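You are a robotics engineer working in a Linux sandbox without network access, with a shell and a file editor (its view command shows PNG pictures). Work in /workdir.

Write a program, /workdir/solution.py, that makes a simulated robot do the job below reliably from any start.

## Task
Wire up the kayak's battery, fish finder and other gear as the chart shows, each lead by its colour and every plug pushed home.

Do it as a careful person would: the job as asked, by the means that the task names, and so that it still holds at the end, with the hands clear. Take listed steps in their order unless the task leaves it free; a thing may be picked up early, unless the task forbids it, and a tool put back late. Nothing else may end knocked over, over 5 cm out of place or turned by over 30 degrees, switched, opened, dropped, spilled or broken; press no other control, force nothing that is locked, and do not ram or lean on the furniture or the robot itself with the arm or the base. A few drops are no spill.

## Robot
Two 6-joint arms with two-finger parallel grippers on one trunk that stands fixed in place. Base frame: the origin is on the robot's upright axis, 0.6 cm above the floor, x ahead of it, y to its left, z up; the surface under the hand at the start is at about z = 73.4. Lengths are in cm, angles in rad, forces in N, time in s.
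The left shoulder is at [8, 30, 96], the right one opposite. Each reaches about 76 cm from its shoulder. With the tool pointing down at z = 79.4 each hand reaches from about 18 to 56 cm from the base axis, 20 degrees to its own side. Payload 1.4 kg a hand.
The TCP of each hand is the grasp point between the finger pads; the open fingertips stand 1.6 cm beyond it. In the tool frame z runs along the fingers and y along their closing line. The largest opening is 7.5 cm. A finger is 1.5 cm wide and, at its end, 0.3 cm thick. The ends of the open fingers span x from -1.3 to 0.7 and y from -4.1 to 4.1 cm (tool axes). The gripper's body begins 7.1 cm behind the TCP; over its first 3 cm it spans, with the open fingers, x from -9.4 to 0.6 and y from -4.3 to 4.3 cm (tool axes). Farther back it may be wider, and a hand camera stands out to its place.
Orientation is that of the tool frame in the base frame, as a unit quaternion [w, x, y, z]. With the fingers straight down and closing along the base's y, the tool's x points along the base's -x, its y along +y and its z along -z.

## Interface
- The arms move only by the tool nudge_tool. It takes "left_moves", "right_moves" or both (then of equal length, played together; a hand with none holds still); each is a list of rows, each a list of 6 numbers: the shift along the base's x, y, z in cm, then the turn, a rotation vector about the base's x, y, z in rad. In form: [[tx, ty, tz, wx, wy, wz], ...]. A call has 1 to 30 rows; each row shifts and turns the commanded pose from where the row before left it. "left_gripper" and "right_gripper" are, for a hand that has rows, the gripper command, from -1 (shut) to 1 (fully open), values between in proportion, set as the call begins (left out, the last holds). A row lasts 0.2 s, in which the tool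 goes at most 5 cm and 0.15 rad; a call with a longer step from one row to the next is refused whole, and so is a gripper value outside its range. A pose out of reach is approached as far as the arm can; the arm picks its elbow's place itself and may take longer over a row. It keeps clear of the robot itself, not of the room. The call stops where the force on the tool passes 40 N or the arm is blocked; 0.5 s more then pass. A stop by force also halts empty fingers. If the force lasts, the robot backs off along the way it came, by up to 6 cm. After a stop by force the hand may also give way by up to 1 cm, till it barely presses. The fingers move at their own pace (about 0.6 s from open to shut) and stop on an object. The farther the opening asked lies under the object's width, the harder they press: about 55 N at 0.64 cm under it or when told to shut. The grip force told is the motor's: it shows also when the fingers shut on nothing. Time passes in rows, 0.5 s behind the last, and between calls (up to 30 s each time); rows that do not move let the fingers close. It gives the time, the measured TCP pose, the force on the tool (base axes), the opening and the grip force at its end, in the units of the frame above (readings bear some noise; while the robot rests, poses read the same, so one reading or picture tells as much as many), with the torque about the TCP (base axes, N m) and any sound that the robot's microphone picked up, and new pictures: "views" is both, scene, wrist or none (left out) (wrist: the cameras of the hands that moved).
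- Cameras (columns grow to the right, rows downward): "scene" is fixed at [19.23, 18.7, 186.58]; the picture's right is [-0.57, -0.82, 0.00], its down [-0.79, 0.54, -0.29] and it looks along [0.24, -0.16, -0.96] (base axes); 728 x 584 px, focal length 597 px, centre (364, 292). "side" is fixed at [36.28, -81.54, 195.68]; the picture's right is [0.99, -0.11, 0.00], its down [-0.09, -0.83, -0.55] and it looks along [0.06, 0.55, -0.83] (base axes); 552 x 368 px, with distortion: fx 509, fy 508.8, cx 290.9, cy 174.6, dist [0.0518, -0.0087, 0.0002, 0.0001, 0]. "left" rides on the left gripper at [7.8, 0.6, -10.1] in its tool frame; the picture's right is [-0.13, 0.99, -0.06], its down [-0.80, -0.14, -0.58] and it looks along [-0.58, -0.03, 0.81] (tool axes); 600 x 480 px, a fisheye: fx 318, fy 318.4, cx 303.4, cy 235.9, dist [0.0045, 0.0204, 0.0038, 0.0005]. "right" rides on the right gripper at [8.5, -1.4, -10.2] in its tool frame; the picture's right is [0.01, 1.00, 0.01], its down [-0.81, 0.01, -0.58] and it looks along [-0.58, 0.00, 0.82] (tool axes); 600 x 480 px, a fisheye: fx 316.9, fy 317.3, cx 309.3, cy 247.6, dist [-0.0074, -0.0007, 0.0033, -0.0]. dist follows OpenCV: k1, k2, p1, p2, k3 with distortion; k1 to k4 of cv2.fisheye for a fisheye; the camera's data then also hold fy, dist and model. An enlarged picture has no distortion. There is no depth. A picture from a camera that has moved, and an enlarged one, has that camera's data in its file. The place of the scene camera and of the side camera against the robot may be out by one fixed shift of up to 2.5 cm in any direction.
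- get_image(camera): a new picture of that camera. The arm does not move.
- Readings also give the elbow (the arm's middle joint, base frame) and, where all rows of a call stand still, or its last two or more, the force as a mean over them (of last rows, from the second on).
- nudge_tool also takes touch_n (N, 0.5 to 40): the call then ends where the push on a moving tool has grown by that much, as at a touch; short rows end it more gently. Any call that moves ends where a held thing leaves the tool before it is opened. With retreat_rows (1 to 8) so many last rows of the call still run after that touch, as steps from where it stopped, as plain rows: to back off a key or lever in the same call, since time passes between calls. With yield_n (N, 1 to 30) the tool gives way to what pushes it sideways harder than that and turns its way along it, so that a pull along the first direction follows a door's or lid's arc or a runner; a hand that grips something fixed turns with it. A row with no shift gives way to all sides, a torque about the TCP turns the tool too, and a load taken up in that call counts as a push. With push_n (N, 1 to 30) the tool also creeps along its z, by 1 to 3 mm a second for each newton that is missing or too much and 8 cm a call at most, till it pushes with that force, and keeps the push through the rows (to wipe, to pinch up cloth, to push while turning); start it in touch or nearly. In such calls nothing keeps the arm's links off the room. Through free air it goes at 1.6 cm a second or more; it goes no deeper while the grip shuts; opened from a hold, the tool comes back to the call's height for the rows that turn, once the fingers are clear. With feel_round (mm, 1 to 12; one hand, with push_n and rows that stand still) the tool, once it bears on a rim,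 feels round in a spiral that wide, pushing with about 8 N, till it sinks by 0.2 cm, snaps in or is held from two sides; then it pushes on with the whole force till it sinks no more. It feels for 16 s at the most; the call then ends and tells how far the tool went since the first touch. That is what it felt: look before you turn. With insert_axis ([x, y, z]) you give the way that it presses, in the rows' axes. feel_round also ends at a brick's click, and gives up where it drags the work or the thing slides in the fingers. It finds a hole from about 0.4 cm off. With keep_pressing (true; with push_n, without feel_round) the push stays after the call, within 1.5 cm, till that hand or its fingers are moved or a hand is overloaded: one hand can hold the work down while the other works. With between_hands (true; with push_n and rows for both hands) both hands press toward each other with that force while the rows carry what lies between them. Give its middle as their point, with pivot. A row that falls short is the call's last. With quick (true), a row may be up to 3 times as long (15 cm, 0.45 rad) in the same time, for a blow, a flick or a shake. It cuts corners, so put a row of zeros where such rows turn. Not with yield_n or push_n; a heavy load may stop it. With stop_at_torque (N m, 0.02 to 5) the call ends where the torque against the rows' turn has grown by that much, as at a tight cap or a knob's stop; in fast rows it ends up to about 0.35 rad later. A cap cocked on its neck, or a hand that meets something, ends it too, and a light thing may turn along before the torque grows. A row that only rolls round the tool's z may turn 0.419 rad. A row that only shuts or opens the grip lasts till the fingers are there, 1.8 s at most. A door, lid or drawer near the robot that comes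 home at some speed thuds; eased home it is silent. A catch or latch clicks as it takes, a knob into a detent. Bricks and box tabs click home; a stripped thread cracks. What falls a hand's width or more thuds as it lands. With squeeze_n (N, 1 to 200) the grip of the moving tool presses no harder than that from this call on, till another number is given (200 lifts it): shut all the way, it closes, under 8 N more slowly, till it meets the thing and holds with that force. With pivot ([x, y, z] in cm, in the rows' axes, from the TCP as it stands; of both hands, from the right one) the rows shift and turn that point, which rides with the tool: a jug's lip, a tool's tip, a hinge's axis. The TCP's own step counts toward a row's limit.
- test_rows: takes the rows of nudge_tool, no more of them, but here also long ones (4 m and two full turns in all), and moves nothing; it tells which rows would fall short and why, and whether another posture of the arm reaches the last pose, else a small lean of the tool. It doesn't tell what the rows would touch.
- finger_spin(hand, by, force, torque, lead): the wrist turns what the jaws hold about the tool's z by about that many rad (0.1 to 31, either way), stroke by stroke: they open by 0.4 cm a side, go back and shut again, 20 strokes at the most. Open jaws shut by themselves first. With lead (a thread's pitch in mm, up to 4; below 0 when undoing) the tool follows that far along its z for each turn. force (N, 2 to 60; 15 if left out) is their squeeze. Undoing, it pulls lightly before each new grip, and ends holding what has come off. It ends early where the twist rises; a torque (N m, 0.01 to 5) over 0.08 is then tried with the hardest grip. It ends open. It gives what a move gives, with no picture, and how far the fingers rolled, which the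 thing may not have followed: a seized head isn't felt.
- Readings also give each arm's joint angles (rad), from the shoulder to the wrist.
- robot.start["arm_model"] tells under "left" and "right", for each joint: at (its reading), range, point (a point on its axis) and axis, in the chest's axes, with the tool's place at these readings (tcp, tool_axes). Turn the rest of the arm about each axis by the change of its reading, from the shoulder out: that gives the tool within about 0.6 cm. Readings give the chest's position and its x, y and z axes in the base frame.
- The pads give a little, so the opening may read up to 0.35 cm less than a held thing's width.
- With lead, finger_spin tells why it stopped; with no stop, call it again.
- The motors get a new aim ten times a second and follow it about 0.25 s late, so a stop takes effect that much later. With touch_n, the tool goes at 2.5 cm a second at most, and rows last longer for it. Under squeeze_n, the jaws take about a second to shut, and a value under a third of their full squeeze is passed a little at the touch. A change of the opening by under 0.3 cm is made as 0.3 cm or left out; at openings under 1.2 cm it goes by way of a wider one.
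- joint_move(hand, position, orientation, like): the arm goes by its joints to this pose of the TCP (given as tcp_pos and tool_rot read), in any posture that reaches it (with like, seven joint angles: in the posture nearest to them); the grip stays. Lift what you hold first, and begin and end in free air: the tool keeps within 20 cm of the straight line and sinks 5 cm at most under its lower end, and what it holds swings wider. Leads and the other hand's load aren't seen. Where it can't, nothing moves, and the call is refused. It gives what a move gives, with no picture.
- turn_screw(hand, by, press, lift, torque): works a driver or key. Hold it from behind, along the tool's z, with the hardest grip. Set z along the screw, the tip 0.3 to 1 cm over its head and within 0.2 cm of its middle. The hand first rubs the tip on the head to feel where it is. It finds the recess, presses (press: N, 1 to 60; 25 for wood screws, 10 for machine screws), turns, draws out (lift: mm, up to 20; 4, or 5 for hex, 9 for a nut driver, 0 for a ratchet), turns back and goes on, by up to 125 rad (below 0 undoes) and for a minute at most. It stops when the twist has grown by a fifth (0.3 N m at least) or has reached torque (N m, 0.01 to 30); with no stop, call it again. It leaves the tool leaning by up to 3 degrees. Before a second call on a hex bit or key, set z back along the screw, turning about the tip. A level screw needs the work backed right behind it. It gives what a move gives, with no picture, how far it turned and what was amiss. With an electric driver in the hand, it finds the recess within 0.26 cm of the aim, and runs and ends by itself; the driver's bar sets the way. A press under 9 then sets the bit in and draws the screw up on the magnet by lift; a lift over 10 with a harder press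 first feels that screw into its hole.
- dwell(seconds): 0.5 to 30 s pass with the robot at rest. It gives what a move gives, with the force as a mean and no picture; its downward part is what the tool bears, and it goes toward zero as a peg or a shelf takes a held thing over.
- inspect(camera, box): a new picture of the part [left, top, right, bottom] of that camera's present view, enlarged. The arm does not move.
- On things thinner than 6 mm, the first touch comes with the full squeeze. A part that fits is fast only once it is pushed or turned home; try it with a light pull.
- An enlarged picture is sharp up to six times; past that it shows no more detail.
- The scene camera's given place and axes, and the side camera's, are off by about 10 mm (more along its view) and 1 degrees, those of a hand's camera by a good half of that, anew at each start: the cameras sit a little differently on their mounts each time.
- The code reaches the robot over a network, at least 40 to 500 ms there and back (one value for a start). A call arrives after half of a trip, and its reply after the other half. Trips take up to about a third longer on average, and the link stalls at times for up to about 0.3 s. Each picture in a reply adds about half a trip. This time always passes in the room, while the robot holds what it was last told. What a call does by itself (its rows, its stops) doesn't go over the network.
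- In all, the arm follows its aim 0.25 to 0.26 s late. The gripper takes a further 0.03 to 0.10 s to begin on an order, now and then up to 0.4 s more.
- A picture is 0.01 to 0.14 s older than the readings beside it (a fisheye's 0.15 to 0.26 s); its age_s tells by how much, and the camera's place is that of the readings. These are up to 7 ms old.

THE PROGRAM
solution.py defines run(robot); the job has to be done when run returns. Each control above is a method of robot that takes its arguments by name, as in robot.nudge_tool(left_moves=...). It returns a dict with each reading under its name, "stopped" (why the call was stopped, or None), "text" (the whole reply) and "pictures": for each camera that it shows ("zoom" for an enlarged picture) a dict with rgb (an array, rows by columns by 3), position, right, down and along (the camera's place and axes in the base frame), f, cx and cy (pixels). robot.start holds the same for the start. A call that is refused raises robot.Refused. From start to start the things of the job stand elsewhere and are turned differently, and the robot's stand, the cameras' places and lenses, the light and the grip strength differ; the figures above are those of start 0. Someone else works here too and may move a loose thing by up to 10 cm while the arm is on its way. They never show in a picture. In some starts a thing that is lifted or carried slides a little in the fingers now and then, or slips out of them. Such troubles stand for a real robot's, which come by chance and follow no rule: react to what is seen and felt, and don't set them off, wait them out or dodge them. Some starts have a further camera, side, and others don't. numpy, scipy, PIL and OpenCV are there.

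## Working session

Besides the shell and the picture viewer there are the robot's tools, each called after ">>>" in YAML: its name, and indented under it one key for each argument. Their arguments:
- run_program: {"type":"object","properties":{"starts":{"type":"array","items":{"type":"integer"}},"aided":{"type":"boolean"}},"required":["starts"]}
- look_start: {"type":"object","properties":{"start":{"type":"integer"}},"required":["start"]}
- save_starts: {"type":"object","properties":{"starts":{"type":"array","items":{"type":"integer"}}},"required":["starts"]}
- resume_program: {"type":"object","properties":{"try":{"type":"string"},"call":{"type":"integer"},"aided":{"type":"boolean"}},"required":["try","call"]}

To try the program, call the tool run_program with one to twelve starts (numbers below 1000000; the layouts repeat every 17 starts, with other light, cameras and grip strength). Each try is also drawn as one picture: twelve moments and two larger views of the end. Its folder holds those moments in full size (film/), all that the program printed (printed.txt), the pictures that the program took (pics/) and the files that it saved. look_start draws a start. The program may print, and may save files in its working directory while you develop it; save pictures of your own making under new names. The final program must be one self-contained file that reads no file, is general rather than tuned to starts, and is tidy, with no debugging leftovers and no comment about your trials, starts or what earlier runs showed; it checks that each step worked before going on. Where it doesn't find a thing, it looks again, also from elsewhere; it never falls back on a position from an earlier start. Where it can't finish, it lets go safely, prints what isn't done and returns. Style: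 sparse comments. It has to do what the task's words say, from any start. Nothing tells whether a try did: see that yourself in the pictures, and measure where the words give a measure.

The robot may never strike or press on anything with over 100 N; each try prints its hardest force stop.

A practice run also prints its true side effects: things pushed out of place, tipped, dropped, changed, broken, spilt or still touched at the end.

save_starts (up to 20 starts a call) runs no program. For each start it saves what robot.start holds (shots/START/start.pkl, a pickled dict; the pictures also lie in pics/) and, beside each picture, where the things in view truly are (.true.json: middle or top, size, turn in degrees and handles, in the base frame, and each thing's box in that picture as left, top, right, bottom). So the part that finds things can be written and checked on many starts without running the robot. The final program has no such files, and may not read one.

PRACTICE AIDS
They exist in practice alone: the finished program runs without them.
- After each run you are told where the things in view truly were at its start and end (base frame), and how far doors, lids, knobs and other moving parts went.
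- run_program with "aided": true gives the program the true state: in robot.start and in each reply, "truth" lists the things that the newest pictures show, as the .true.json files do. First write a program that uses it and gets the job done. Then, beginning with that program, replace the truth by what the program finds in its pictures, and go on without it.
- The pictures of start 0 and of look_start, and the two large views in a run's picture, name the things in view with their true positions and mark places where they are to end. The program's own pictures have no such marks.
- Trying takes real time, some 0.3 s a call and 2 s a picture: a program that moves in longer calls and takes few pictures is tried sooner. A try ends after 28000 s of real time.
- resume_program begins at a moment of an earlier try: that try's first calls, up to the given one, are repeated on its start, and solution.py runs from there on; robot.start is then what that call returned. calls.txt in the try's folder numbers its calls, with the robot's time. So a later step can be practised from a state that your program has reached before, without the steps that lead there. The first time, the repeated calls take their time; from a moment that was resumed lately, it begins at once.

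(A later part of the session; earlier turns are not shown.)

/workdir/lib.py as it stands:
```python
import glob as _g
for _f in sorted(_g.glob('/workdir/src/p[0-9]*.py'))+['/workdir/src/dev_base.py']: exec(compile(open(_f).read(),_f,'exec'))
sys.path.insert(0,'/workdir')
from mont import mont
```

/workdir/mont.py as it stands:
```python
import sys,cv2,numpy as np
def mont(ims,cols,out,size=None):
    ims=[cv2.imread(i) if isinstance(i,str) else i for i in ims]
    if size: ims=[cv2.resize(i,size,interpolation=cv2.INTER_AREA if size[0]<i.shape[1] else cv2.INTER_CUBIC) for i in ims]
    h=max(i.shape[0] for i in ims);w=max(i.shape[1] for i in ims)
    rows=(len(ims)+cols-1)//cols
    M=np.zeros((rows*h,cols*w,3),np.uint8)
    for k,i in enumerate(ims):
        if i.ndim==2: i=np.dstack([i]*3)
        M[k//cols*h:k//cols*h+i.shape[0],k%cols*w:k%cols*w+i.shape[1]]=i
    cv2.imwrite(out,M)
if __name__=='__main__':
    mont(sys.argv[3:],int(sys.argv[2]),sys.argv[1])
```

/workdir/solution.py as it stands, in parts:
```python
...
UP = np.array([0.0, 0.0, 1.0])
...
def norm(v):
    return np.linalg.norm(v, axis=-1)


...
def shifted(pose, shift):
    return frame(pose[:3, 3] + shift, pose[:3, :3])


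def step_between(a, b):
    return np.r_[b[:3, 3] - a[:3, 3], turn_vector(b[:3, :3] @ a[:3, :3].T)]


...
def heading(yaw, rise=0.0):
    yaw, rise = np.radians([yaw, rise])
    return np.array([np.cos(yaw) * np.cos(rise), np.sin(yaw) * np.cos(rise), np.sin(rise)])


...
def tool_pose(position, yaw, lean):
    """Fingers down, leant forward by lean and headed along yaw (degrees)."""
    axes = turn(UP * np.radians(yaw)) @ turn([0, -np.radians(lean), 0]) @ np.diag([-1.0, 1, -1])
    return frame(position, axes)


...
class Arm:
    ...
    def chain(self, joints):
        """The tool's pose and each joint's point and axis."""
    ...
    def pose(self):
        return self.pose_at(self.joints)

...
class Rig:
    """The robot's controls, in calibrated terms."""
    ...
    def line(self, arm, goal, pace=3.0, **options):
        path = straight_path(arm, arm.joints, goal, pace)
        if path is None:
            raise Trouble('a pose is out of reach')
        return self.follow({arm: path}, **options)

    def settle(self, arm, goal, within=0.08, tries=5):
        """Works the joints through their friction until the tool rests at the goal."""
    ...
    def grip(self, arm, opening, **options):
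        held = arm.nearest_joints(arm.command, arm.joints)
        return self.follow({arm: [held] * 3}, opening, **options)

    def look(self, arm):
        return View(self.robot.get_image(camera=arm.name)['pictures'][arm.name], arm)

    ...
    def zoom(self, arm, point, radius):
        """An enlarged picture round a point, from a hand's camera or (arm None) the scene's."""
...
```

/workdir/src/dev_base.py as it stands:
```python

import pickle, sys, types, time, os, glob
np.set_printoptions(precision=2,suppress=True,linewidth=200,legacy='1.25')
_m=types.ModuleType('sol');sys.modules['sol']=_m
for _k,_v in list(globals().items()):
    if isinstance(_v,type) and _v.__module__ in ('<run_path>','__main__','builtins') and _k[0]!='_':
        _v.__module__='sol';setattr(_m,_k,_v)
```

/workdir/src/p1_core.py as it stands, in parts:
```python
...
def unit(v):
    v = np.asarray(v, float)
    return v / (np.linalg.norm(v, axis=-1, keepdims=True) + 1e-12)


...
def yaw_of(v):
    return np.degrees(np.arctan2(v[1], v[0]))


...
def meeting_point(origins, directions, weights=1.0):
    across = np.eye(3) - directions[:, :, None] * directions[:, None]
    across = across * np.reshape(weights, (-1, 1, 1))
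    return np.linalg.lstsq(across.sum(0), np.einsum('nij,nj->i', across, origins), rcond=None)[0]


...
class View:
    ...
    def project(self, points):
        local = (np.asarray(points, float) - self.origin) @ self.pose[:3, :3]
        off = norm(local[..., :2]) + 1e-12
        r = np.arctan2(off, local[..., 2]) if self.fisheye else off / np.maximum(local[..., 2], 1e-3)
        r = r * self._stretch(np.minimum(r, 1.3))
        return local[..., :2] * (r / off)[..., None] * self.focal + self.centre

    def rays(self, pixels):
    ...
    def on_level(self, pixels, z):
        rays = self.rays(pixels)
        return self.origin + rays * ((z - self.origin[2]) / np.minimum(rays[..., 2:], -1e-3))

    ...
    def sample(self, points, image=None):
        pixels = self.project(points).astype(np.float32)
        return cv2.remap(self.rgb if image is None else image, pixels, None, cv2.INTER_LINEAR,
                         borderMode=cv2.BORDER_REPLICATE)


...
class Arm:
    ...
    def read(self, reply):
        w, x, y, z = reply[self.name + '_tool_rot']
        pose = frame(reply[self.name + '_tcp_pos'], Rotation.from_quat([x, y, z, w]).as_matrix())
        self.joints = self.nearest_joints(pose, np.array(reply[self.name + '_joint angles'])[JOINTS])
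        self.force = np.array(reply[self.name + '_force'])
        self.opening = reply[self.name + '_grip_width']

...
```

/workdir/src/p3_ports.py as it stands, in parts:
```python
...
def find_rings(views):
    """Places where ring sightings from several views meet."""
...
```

View /workdir/tmp/a.jpg

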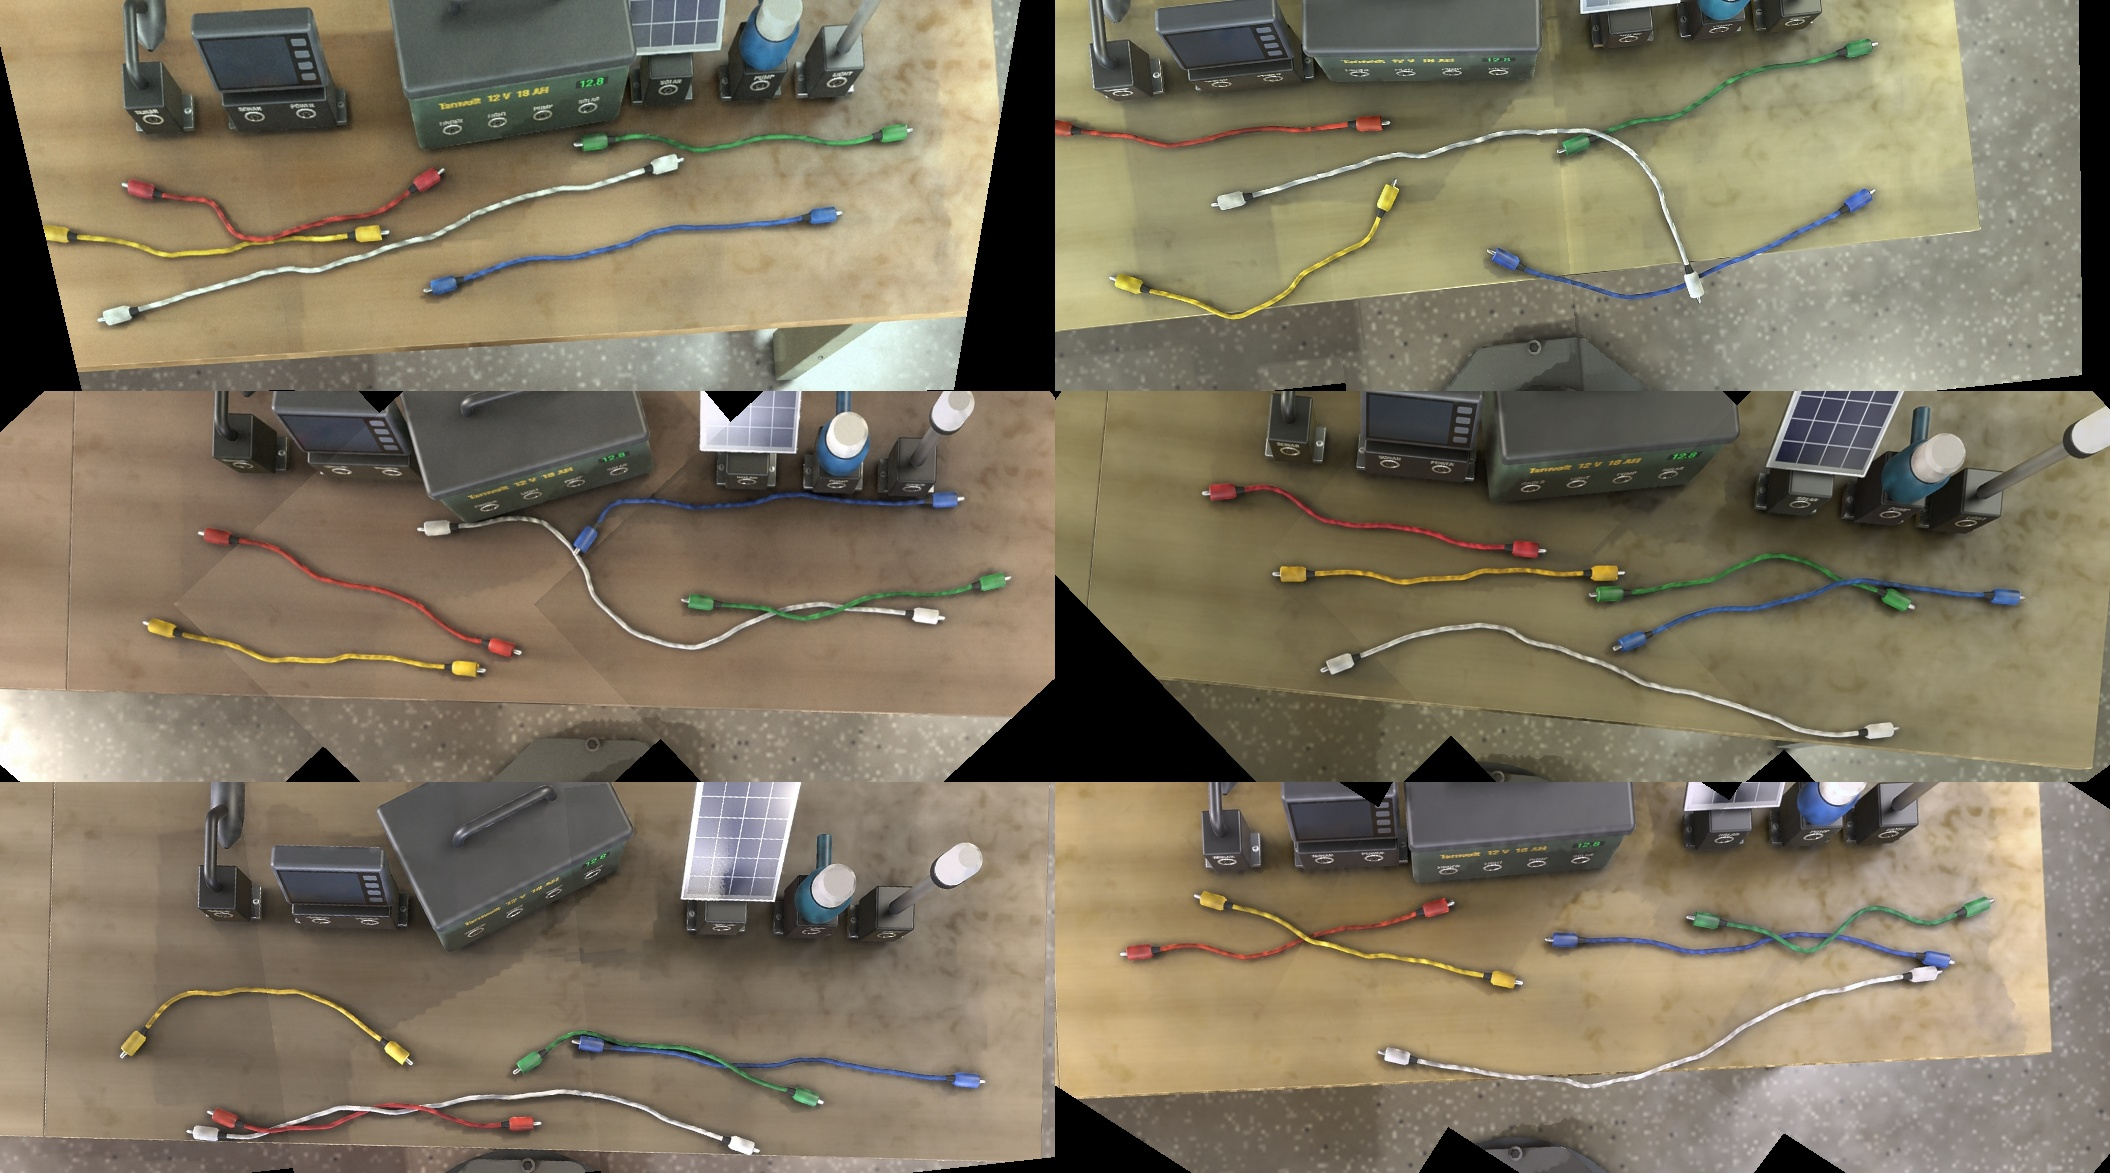

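```bash
cd /workdir && cat > tmp/t.py <<'E'
exec(open('lib.py').read())
D=pickle.load(open('runs/008_start35/D.pkl','rb'))
for t in D['start']['truth']: print(t)
print(D['start'].keys())
mont([v.rgb[...,::-1] for v in D['V']],5,'tmp/b.jpg',(400,320))
E
python3 tmp/t.py
```

```text
{'name': 'white lead', 'centre': [46.5, -6.8, 74.1], 'corners': [[46.6, 20.4, 74.6], [47.2, -33.8, 74.6], [47.2, -33.8, 74.6], [46.6, 20.4, 74.6]], 'top_z': 74.6}
{'name': 'white plug', 'centre': [47.5, 22.4, 74.6], 'size': [1.5, 1.5, 4.7], 'yaw': -19.0, 'tilt': 90, 'foot_top_z': [73.8, 75.3]}
{'name': 'white plug', 'centre': [46.5, -35.9, 74.6], 'size': [1.5, 1.5, 4.7], 'yaw': -4.0, 'tilt': 90, 'foot_top_z': [73.8, 75.3]}
{'name': 'blue lead', 'centre': [37.5, -20.6, 74.2], 'corners': [[38.9, -2.2, 74.6], [36.6, -39.1, 74.6], [36.6, -39.1, 74.6], [38.9, -2.2, 74.6]], 'top_z': 74.6}
{'name': 'blue plug', 'centre': [39.1, 0.0, 74.6], 'size': [1.5, 1.5, 4.7], 'yaw': 108.0, 'tilt': 90, 'foot_top_z': [73.8, 75.3]}
{'name': 'blue plug', 'centre': [36.2, -41.2, 74.6], 'size': [1.5, 1.5, 4.7], 'yaw': -58.0, 'tilt': 90, 'foot_top_z': [73.8, 75.3]}
{'name': 'yellow lead', 'centre': [54.7, 32.5, 74.2], 'corners': [[50.3, 18.6, 74.6], [50.3, 18.6, 74.6], [59.1, 46.2, 74.6], [59.1, 46.2, 74.6]], 'top_z': 74.6}
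{'name': 'yellow plug', 'centre': [59.8, 48.3, 74.6], 'size': [1.5, 1.5, 4.7], 'yaw': -56.0, 'tilt': 90, 'foot_top_z': [73.8, 75.3]}
{'name': 'yellow plug', 'centre': [49.6, 16.6, 74.6], 'size': [1.5, 1.5, 4.7], 'yaw': -178.0, 'tilt': 90, 'foot_top_z': [73.8, 75.3]}
{'name': 'green lead', 'centre': [38.6, -24.4, 74.4], 'corners': [[40.2, -10.7, 74.6], [39.8, -38.3, 74.6], [39.8, -38.3, 74.6], [40.2, -10.7, 74.6]], 'top_z': 74.6}
{'name': 'green plug', 'centre': [41.0, -8.7, 74.6], 'size': [1.5, 1.5, 4.7], 'yaw': -157.0, 'tilt': 90, 'foot_top_z': [73.8, 75.3]}
{'name': 'green plug', 'centre': [40.3, -40.4, 74.6], 'size': [1.5, 1.5, 4.7], 'yaw': 16.0, 'tilt': 90, 'foot_top_z': [73.8, 75.3]}
{'name': 'red lead', 'centre': [45.4, 23.5, 74.2], 'corners': [[41.1, 9.9, 74.6], [41.1, 9.9, 74.6], [51.8, 36.0, 74.6], [51.8, 36.0, 74.6]], 'top_z': 74.6}
{'name': 'red plug', 'centre': [52.3, 38.1, 74.6], 'size': [1.5, 1.5, 4.7], 'yaw': -141.0, 'tilt': 90, 'foot_top_z': [73.8, 75.3]}
{'name': 'red plug', 'centre': [40.8, 7.7, 74.6], 'size': [1.5, 1.5, 4.7], 'yaw': 8.0, 'tilt': 90, 'foot_top_z': [73.8, 75.3]}
{'name': 'kayak battery', 'centre': [60.5, 3.0, 83.0], 'size': [23.6, 14.6, 18.4], 'yaw': -111.0, 'tilt': 0, 'foot_top_z': [73.9, 92.2]}
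dict_keys(['stopped', 'text', 'clock', 'left_tcp_pos', 'left_tool_rot', 'left_force', 'left_torque', 'left_grip_width', 'left_grip_force', 'left_joint angles', 'left_elbow', 'right_tcp_pos', 'right_tool_rot', 'right_force', 'right_torque', 'right_grip_width', 'right_grip_force', 'right_joint angles', 'right_elbow', 'chest position', 'chest axes', 'truth', 'pictures', 'arm_model'])
```

```bash
cd /workdir && cat runs/009_start47/calls.txt | cut -c1-150; ls runs/009_start47; cat > tmp/t.py <<'E'
exec(open('lib.py').read())
D=pickle.load(open('runs/009_start47/D.pkl','rb'))
for t in D['start']['truth']:
    if 'plug' in t['name'] or 'batt' in t['name']: print(t['name'],t['centre'],t['size'])
R=sorted(find_rings(D['V']),key=lambda p:-p[1]);print(np.array(R))
mont([v.rgb[...,::-1] for v in D['W']],2,'tmp/b.jpg')
E
python3 tmp/t.py
```

```text
1 1.9 s nudge_tool
2 4.9 s nudge_tool
3 8.6 s nudge_tool
4 11.8 s nudge_tool
5 15.2 s nudge_tool
6 18.9 s nudge_tool
7 22.1 s nudge_tool
8 25.2 s nudge_tool
9 29.0 s nudge_tool
10 38.0 s nudge_tool
11 38.4 s get_image
12 38.8 s get_image
13 43.0 s nudge_tool
14 43.3 s inspect
15 43.8 s inspect
16 44.3 s inspect
17 44.8 s get_image
D.pkl
calls.txt
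film
film.png
pics
printed.txt
solution.py
white plug [31.2, 22.0, 74.7] [1.4, 1.4, 4.5]
white plug [24.0, -35.8, 74.7] [1.4, 1.4, 4.5]
blue plug [33.6, -9.2, 74.7] [1.4, 1.4, 4.5]
blue plug [38.4, -49.5, 74.7] [1.4, 1.4, 4.5]
yellow plug [40.8, 27.0, 74.7] [1.4, 1.4, 4.5]
yellow plug [40.9, -6.2, 74.7] [1.4, 1.4, 4.5]
green plug [38.7, -6.8, 74.7] [1.4, 1.4, 4.5]
green plug [38.1, -37.7, 74.8] [1.4, 1.4, 4.5]
red plug [49.5, 34.4, 74.7] [1.4, 1.4, 4.5]
red plug [43.4, 2.3, 74.7] [1.4, 1.4, 4.5]
kayak battery [56.1, -4.2, 82.8] [22.5, 13.9, 17.6]
[[ 51.24  27.68  77.98]
 [ 50.04  17.42  77.99]
 [ 49.55  12.09  78.03]
 [ 47.67   2.91  78.05]
 [ 48.21  -1.83  78.01]
 [ 48.74  -6.56  77.99]
 [ 49.26 -11.31  77.96]
 [ 46.35 -25.07  78.  ]
 [ 45.53 -34.57  77.95]
 [ 44.76 -42.56  77.93]]
```

View /workdir/tmp/b.jpg

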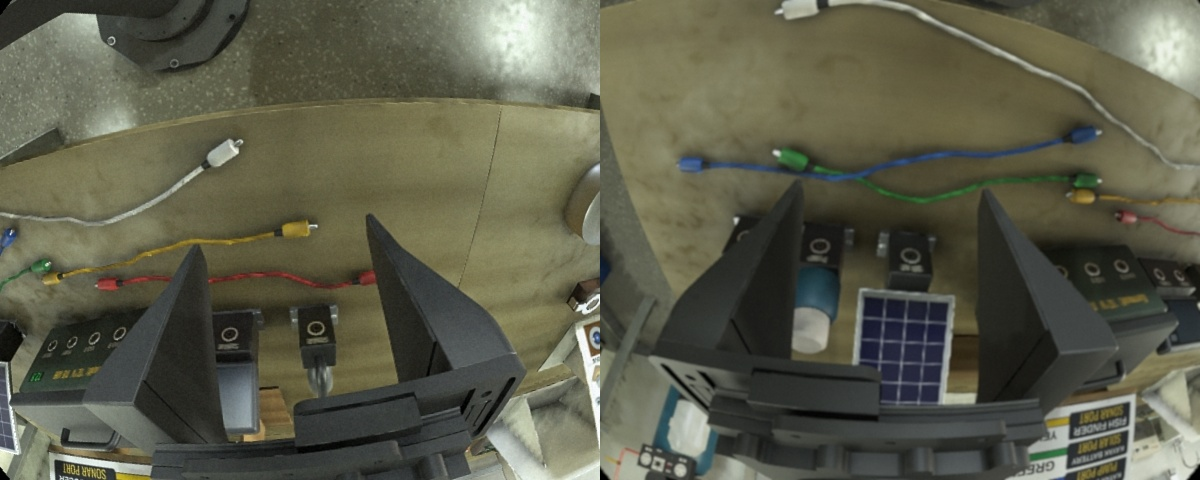

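```bash
cd /workdir && cat >> src/dev_base.py <<'E'
class Spy:
    def __init__(s,robot,start=None):
        s._r=robot; s.start=start or robot.start; s.n=0; s.loud=False
    def __getattr__(s,k):
        f=getattr(s._r,k)
        if k=='Refused' or not callable(f): return f
        def g(**kw):
            r=f(**kw); s.n+=1
            if s.loud: print('#',s.n,k,{a:b for a,b in kw.items() if 'moves' not in a},r['text'][:1500])
            return r
        return g
def save_state(rig,name='S.pkl',**more):
    pickle.dump(dict(start=rig.robot.start,arms=rig.arms,**more),open(name,'wb'))
def resume(robot,path):
    D=pickle.load(open('/workdir/runs/'+path,'rb'))
    rig=Rig(Spy(robot,D['start']))
    for a,b in zip(rig.arms,D['arms']):
        a.errors=b.errors
        if a.name+'_tcp_pos' in robot.start: a.read(robot.start)
        else: a.joints=b.joints
        a.command=b.command if norm(step_between(b.command,a.chain(a.joints)[0])[:3])<3 else a.chain(a.joints)[0]
    return rig,D
def png(v,name): cv2.imwrite(name+'.png',v.rgb[...,::-1])
E
cat > build.sh <<'E'
#!/bin/sh
cd /workdir; cat src/p[0-9]*.py src/dev_base.py src/$1.py > solution.py; python3 -m py_compile solution.py
E
chmod +x build.sh
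cat > src/e1.py <<'E'
def run(robot):
    rig,D=resume(robot,'009_start47/D.pkl');L,R=rig.arms
    P=np.array(sorted(find_rings(D['V']),key=lambda p:-p[1]))
    V=[]
    rig.line(L,tool_pose(P[1]-heading(-5)*5+UP*1.5,-5,45),opening=5);rig.grip(L,5)
    V.append(rig.zoom(L,P[1],2))
    rig.line(L,tool_pose(P[1]-heading(-5)*8+UP*1.5+[0,6,0],-45,45));rig.grip(L,5)
    V.append(rig.zoom(L,P[1],2))
    c=np.array([40.8,27,74.8])
    rig.line(L,tool_pose(c+[0,0,6],0,0));rig.grip(L,7.5)
    V.append(rig.zoom(L,c,4))
    rig.line(L,tool_pose(c+[0,-1,4],88,42));rig.grip(L,4)
    V.append(rig.zoom(L,c,4))
    V.append(rig.look(L))
    for i,v in enumerate(V): png(v,'z%d'%i)
    save_state(rig,V=V,P=P)
    print(' '*3000)
E
./build.sh e1
```

```text
(no output)
```

>>> resume_program:
  try: "009_start47"
  call: 10
  aided: true

```text
start 47: the program ran to its end; ended at 58 s after 13 calls; force stops 0; side effects: none; picture: runs/010_start47/film.png
truly, at the start (base frame, cm): white lead middle [30.2, -6.7, 74.3]; white plug middle [31.2, 22.0, 74.7], turned -167.0 degrees; white plug middle [24.0, -35.8, 74.7], turned -143.0 degrees; blue lead middle [38.2, -29.1, 74.5]; blue plug middle [33.6, -9.2, 74.7], turned 31.0 degrees; blue plug middle [38.4, -49.5, 74.7], turned -176.0 degrees; yellow lead middle [40.8, 10.4, 74.3]; yellow plug middle [40.8, 27.0, 74.7], turned -38.0 degrees; yellow plug middle [40.9, -6.2, 74.7], turned -148.0 degrees; green lead middle [40.8, -22.5, 74.4]; green plug middle [38.7, -6.8, 74.7], turned -50.0 degrees; green plug middle [38.1, -37.7, 74.8], turned -113.0 degrees; red lead middle [46.4, 18.5, 74.4]; red plug middle [49.5, 34.4, 74.7], turned -117.0 degrees; red plug middle [43.4, 2.3, 74.7], turned -79.0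 degrees; kayak battery middle [56.1, -4.2, 82.8], turned -84.0 degrees
truly, at the end (base frame, cm): white lead middle [30.2, -6.7, 74.3]; white plug middle [31.2, 22.0, 74.7], turned -167.0 degrees; white plug middle [24.0, -35.8, 74.7], turned -143.0 degrees; blue lead middle [38.2, -29.1, 74.5]; blue plug middle [33.6, -9.2, 74.7], turned 31.0 degrees; blue plug middle [38.4, -49.5, 74.7], turned -176.0 degrees; yellow lead middle [40.8, 10.4, 74.3]; yellow plug middle [40.8, 27.0, 74.7], turned -38.0 degrees; yellow plug middle [40.9, -6.2, 74.7], turned -148.0 degrees; green lead middle [40.8, -22.5, 74.4]; green plug middle [38.7, -6.8, 74.7], turned -50.0 degrees; green plug middle [38.1, -37.7, 74.8], turned -113.0 degrees; red lead middle [46.4, 18.5, 74.4]; red plug middle [49.5, 34.4, 74.7], turned -117.0 degrees; red plug middle [43.4, 2.3, 74.7], turned -79.0 degrees; kayak battery middle [56.1, -4.2, 82.8], turned -84.0 degrees
```

```bash
cd /workdir && python3 mont.py tmp/a.jpg 3 runs/010_start47/z?.png; cat runs/010_start47/calls.txt | tail -15 | tr '\n' ';'
```

```text
9 29.0 s nudge_tool;10 38.0 s nudge_tool;11 40.7 s nudge_tool;12 42.1 s nudge_tool;13 42.4 s inspect;14 44.6 s nudge_tool;15 46.0 s nudge_tool;16 46.4 s inspect;17 49.2 s nudge_tool;18 50.9 s nudge_tool;19 51.2 s inspect;20 55.0 s nudge_tool;21 56.6 s nudge_tool;22 56.9 s inspect;23 57.4 s get_image;
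```

View /workdir/tmp/a.jpg

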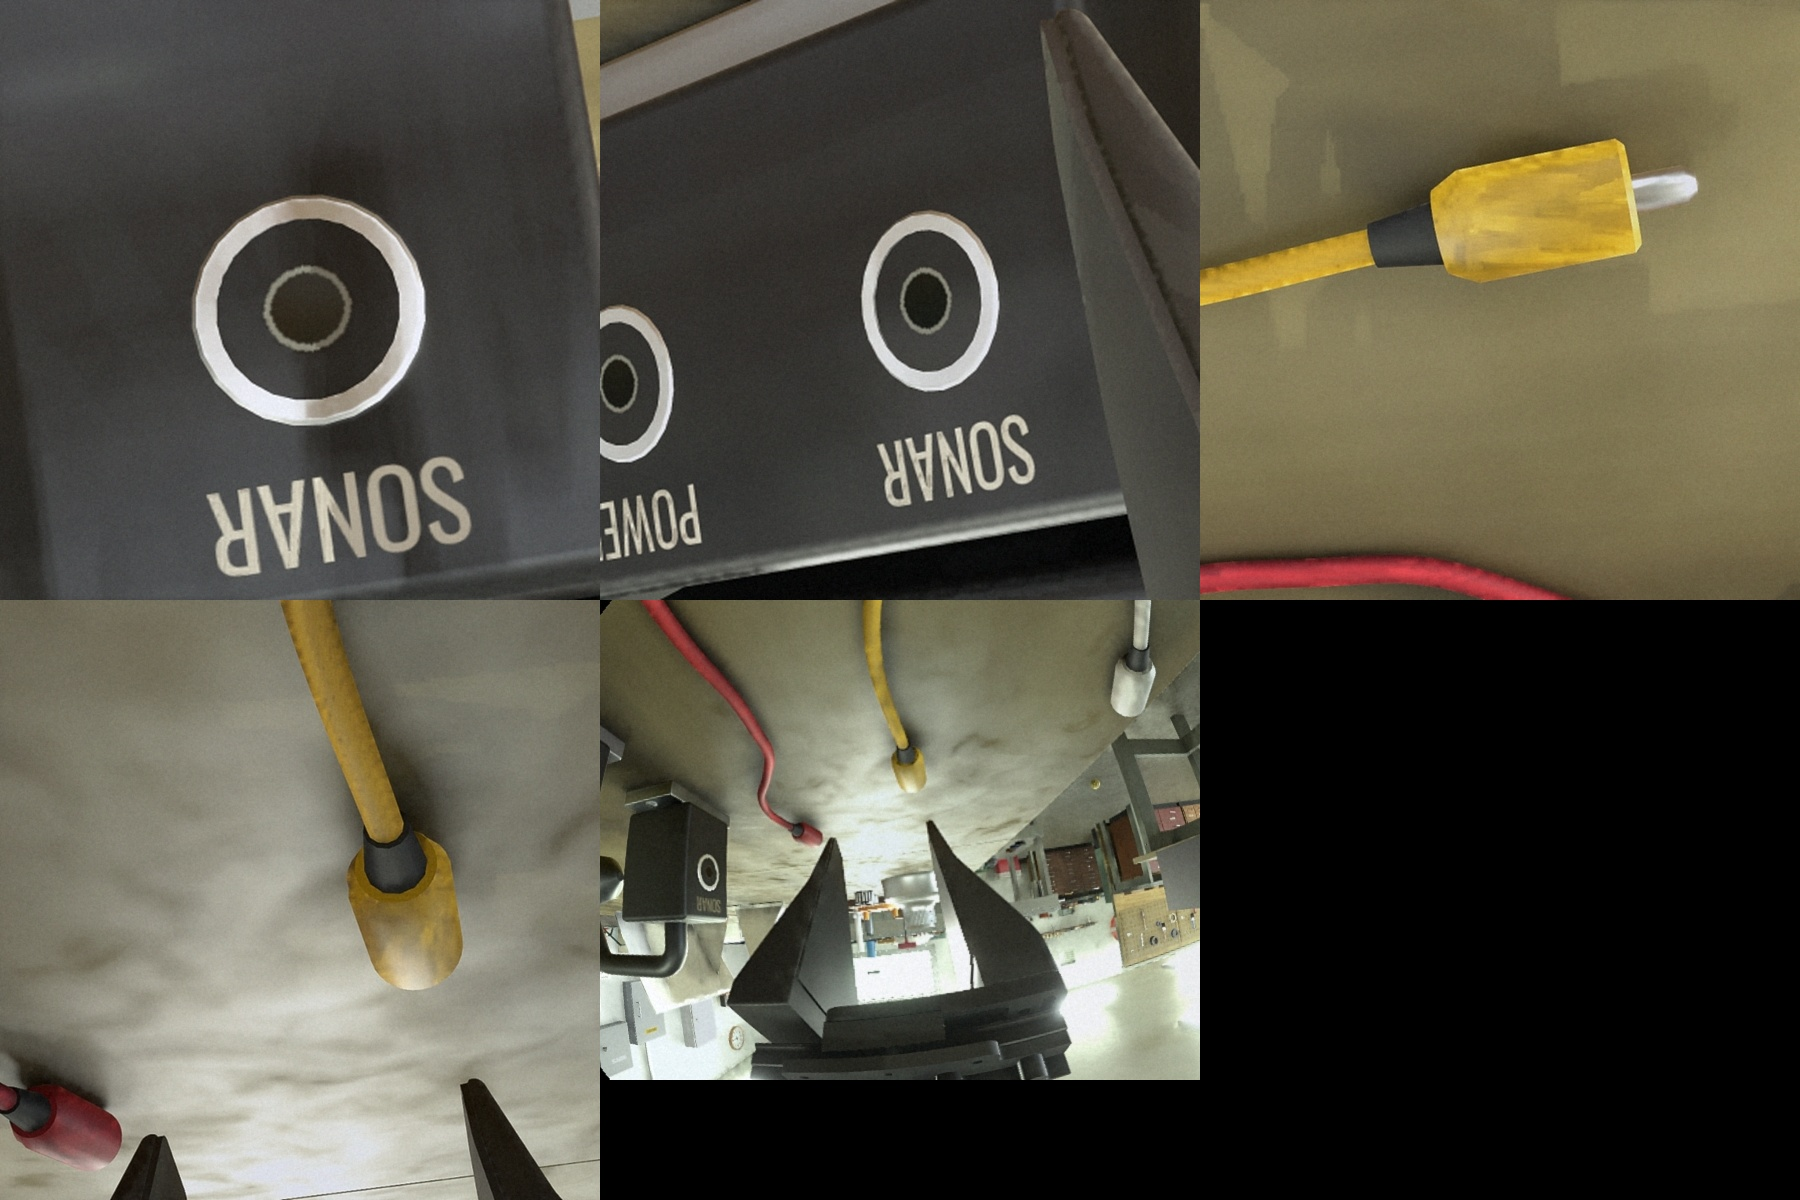

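```bash
cd /workdir && cat > tmp/t.py <<'E'
exec(open('lib.py').read())
D=pickle.load(open('runs/010_start47/S.pkl','rb'));V=D['V']
a,b=V[2],V[3]
# boot end centre in both
p=meeting_point(np.array([a.origin,b.origin]),np.array([a.rays([173,248]),b.rays([385,229])]));print(p, a.project(p),b.project(p),a.origin,b.origin)
z=p[2]
e=a.on_level([497,185],z); d=unit(e-p); print(e,norm(e-p),yaw_of(d))
n=unit(np.cross(a.origin-p,d))
s=np.arange(-1,5,0.005);t=np.arange(-1.2,1.2,.005)
im=a.sample(p+s[None,:,None]*d+t[:,None,None]*n)[...,::-1].copy()
for k in range(0,1200,100): cv2.line(im,(k,0),(k,480),(255,0,0) if k%200==0 else (255,200,0),1)
for k in range(40,480,100): cv2.line(im,(0,k),(1200,k),(255,0,0),1)
cv2.imwrite('tmp/a.jpg',im)
E
python3 tmp/t.py
```

```text
[39.5  25.34 74.58] [171.68 244.63] [381.84 231.01] [33.32 28.44 91.37] [39.06 13.65 81.82]
[39.48 29.86 74.58] 4.520368958244786 90.2382531908253
```

View /workdir/tmp/a.jpg

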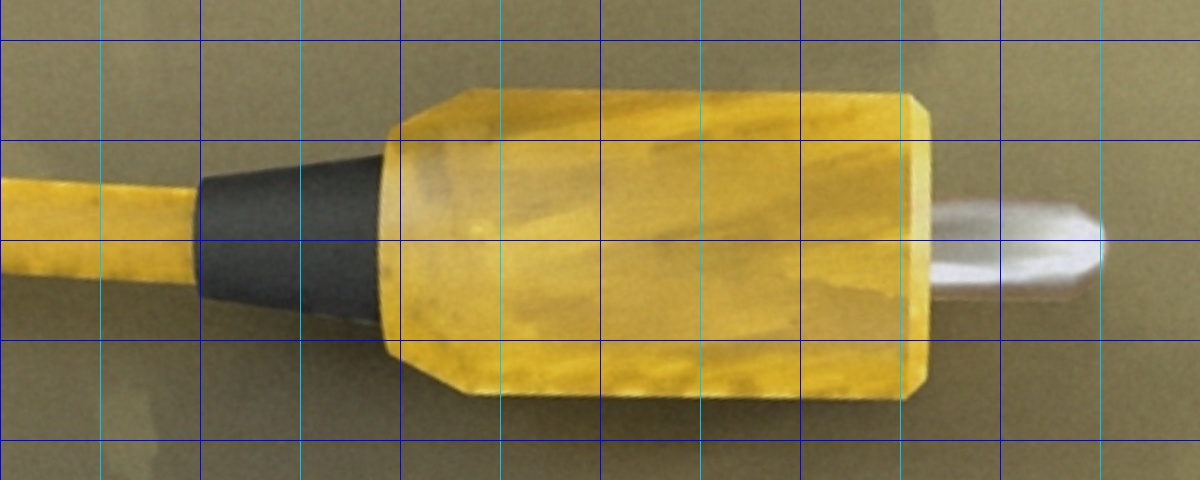

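```bash
cd /workdir
cat > src/e2.py <<'E'
def run(robot):
    rig,D=resume(robot,'010_start47/S.pkl');L,R=rig.arms;P=D['P'];rig.robot.loud=True
    V=[]
    face=np.array([39.49,28.99,74.62]);d=heading(90)
    rig.line(R,tool_pose([30,-5,90],30,40));rig.line(R,tool_pose([29,12,80],50,45),opening=7.5)
    T=tool_pose(face-2.5*d+UP*2.0,90,42)
    rig.line(L,T,opening=3.2);rig.settle(L,T)
    print(step_between(L.pose,T))
    V.append(rig.zoom(R,face-2*d,4))
    r=rig.line(L,shifted(T,-UP*2.5),pace=0.25,touch_n=3)
    print('touch',L.pose[:3,3])
    V.append(rig.zoom(R,face-2*d,4))
    T2=shifted(T,UP*(L.pose[2,3]-T[2,3]+0.25));rig.settle(L,T2);print(step_between(L.pose,T2))
    V.append(rig.zoom(L,face-2*d,2))
    rig.grip(L,0)
    V.append(rig.zoom(R,face-2*d,4))
    rig.line(L,shifted(T2,UP*4));rig.grip(L,0)
    V.append(rig.zoom(R,face-2*d+UP*4,4))
    V.append(rig.zoom(L,face-2*d+UP*4,2))
    for i,v in enumerate(V): png(v,'z%d'%i)
    save_state(rig,V=V,P=P,T2=T2)
    print(' '*3000)
E
./build.sh e2
```

```text
(no output)
```

>>> resume_program:
  try: "010_start47"
  call: 21
  aided: true

```text
start 47: the program ran to its end; ended at 87 s after 23 calls; force stops 0; side effects: yellow lead a is still touched; picture: runs/011_start47/film.png
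truly, at the start (base frame, cm): white lead middle [30.2, -6.7, 74.3]; white plug middle [31.2, 22.0, 74.7], turned -167.0 degrees; white plug middle [24.0, -35.8, 74.7], turned -143.0 degrees; blue lead middle [38.2, -29.1, 74.5]; blue plug middle [33.6, -9.2, 74.7], turned 31.0 degrees; blue plug middle [38.4, -49.5, 74.7], turned -176.0 degrees; yellow lead middle [40.8, 10.4, 74.3]; yellow plug middle [40.8, 27.0, 74.7], turned -38.0 degrees; yellow plug middle [40.9, -6.2, 74.7], turned -148.0 degrees; green lead middle [40.8, -22.5, 74.4]; green plug middle [38.7, -6.8, 74.7], turned -50.0 degrees; green plug middle [38.1, -37.7, 74.8], turned -113.0 degrees; red lead middle [46.4, 18.5, 74.4]; red plug middle [49.5, 34.4, 74.7], turned -117.0 degrees; red plug middle [43.4, 2.3, 74.7], turned -79.0 degrees; kayak battery middle [56.1, -4.2, 82.8], turned -84.0 degrees
truly, at the end (base frame, cm): white lead middle [30.2, -6.7, 74.3]; white plug middle [31.2, 22.0, 74.7], turned -167.0 degrees; white plug middle [24.0, -35.8, 74.7], turned -143.0 degrees; blue lead middle [38.2, -29.1, 74.5]; blue plug middle [33.6, -9.2, 74.7], turned 31.0 degrees; blue plug middle [38.4, -49.5, 74.7], turned -176.0 degrees; yellow lead middle [40.3, 10.9, 75.7]; yellow plug middle [40.0, 27.3, 78.1], turned 167.0 degrees; yellow plug middle [40.9, -5.6, 74.7], turned 69.0 degrees; green lead middle [40.8, -22.5, 74.4]; green plug middle [38.7, -6.8, 74.7], turned -50.0 degrees; green plug middle [38.1, -37.7, 74.8], turned -113.0 degrees; red lead middle [46.4, 18.5, 74.4]; red plug middle [49.5, 34.4, 74.7], turned -117.0 degrees; red plug middle [43.4, 2.3, 74.7], turned -79.0 degrees; kayak battery middle [56.1, -4.2, 82.8], turned -84.0 degrees
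```

```bash
cd /workdir && python3 mont.py tmp/a.jpg 3 runs/011_start47/z?.png; cut -c1-420 runs/011_start47/printed.txt | grep -v '^ *$' | grep -v -i 'truth\|truly' | head -70
```

```text
# 1 nudge_tool {} clock: 59.0
left_tcp_pos: [41.94, 25.0, 79.45]
left_tool_rot: [0.264, -0.651, 0.678, 0.218]
left_force: [-1.7, 0.8, 0.2]
left_torque: [-0.02, 0.01, -0.05]
left_grip_width: 4.0
left_grip_force: 0.1
left_joint angles: [0.339, 0.642, 0.0, 1.798, 0.887, 2.248, 1.934]
left_elbow: [22.81, 24.12, 117.1]
right_tcp_pos: [30.68, -4.84, 90.53]
right_tool_rot: [0.34, -0.233, 0.906, 0.092]
right_force: [-0.2, 0.0, 0.7]
right_torque: [0.0, 0.07, 0.06]
right_grip_width: 7.5
right_grip_force: 0.1
right_joint angles: [0.869, -0.061, 0.0, 2.311, 0.202, 1.801, 0.284]
right_elbow: [6.29, -29.69, 122.4]
right joints allow a turn about the tool's z of: [1.745, -2.443]
chest position: [-0.0, 0.01, 95.99]
chest axes: [[1.0, 0.0, 0.0], [0.0, 1.0, 0.0], [0.0, 0.0, 1.0]]
# 2 nudge_tool {'right_gripper': 1.0} clock: 61.3
left_tcp_pos: [41.94, 25.0, 79.44]
left_tool_rot: [0.264, -0.651, 0.678, 0.218]
left_force: [-1.1, 1.1, 0.2]
left_torque: [-0.06, 0.02, -0.02]
left_grip_width: 4.0
left_grip_force: 0.1
left_joint angles: [0.339, 0.642, 0.0, 1.798, 0.887, 2.248, 1.934]
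left_elbow: [22.81, 24.12, 117.1]
right_tcp_pos: [29.68, 11.85, 80.61]
right_tool_rot: [0.356, -0.376, 0.841, 0.156]
right_force: [-0.6, -1.7, 0.5]
right_torque: [-0.02, 0.02, -0.04]
right_grip_width: 7.5
right_grip_force: 0.1
right_joint angles: [1.107, 0.569, 0.0, 2.014, -0.222, 1.766, 0.187]
right_elbow: [13.29, -15.51, 118.17]
right joints allow a turn about the tool's z of: [0.349, -1.745]
chest position: [-0.0, 0.01, 95.99]
chest axes: [[1.0, 0.0, 0.0], [0.0, 1.0, 0.0], [0.0, 0.0, 1.0]]
# 3 nudge_tool {'left_gripper': -0.1466666666666666} clock: 62.5
left_tcp_pos: [40.84, 25.44, 77.52]
left_tool_rot: [0.263, -0.661, 0.666, 0.225]
left_force: [0.6, 0.6, 1.2]
left_torque: [0.02, 0.04, -0.03]
left_grip_width: 3.2
left_grip_force: 0.1
left_joint angles: [0.34, 0.672, 0.0, 1.848, 0.838, 2.251, 1.979]
left_elbow: [23.41, 23.9, 116.7]
right_tcp_pos: [29.66, 11.85, 80.61]
right_tool_rot: [0.356, -0.376, 0.841, 0.156]
right_force: [-0.1, -0.8, 0.6]
right_torque: [-0.05, -0.01, -0.02]
right_grip_width: 7.5
right_grip_force: 0.1
right_joint angles: [1.107, 0.569, 0.0, 2.014, -0.222, 1.766, 0.187]
right_elbow: [13.29, -15.51, 118.17]
left joints allow a turn about the tool's z of: [3.491, 0.0]
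chest position: [-0.0, 0.01, 95.99]
chest axes: [[1.0, 0.0, 0.0], [0.0, 1.0, 0.0], [0.0, 0.0, 1.0]]
# 4 nudge_tool {} clock: 63.9
left_tcp_pos: [40.49, 25.64, 76.99]
left_tool_rot: [0.261, -0.66, 0.666, 0.23]
left_force: [-1.6, 1.2, 1.0]
left_torque: [0.0, -0.06, -0.02]
left_grip_width: 3.2
left_grip_force: 0.1
left_joint angles: [0.339, 0.682, 0.0, 1.861, 0.826, 2.251, 1.979]
left_elbow: [23.6, 23.8, 116.5]
right_tcp_pos: [29.66, 11.85, 80.61]
```

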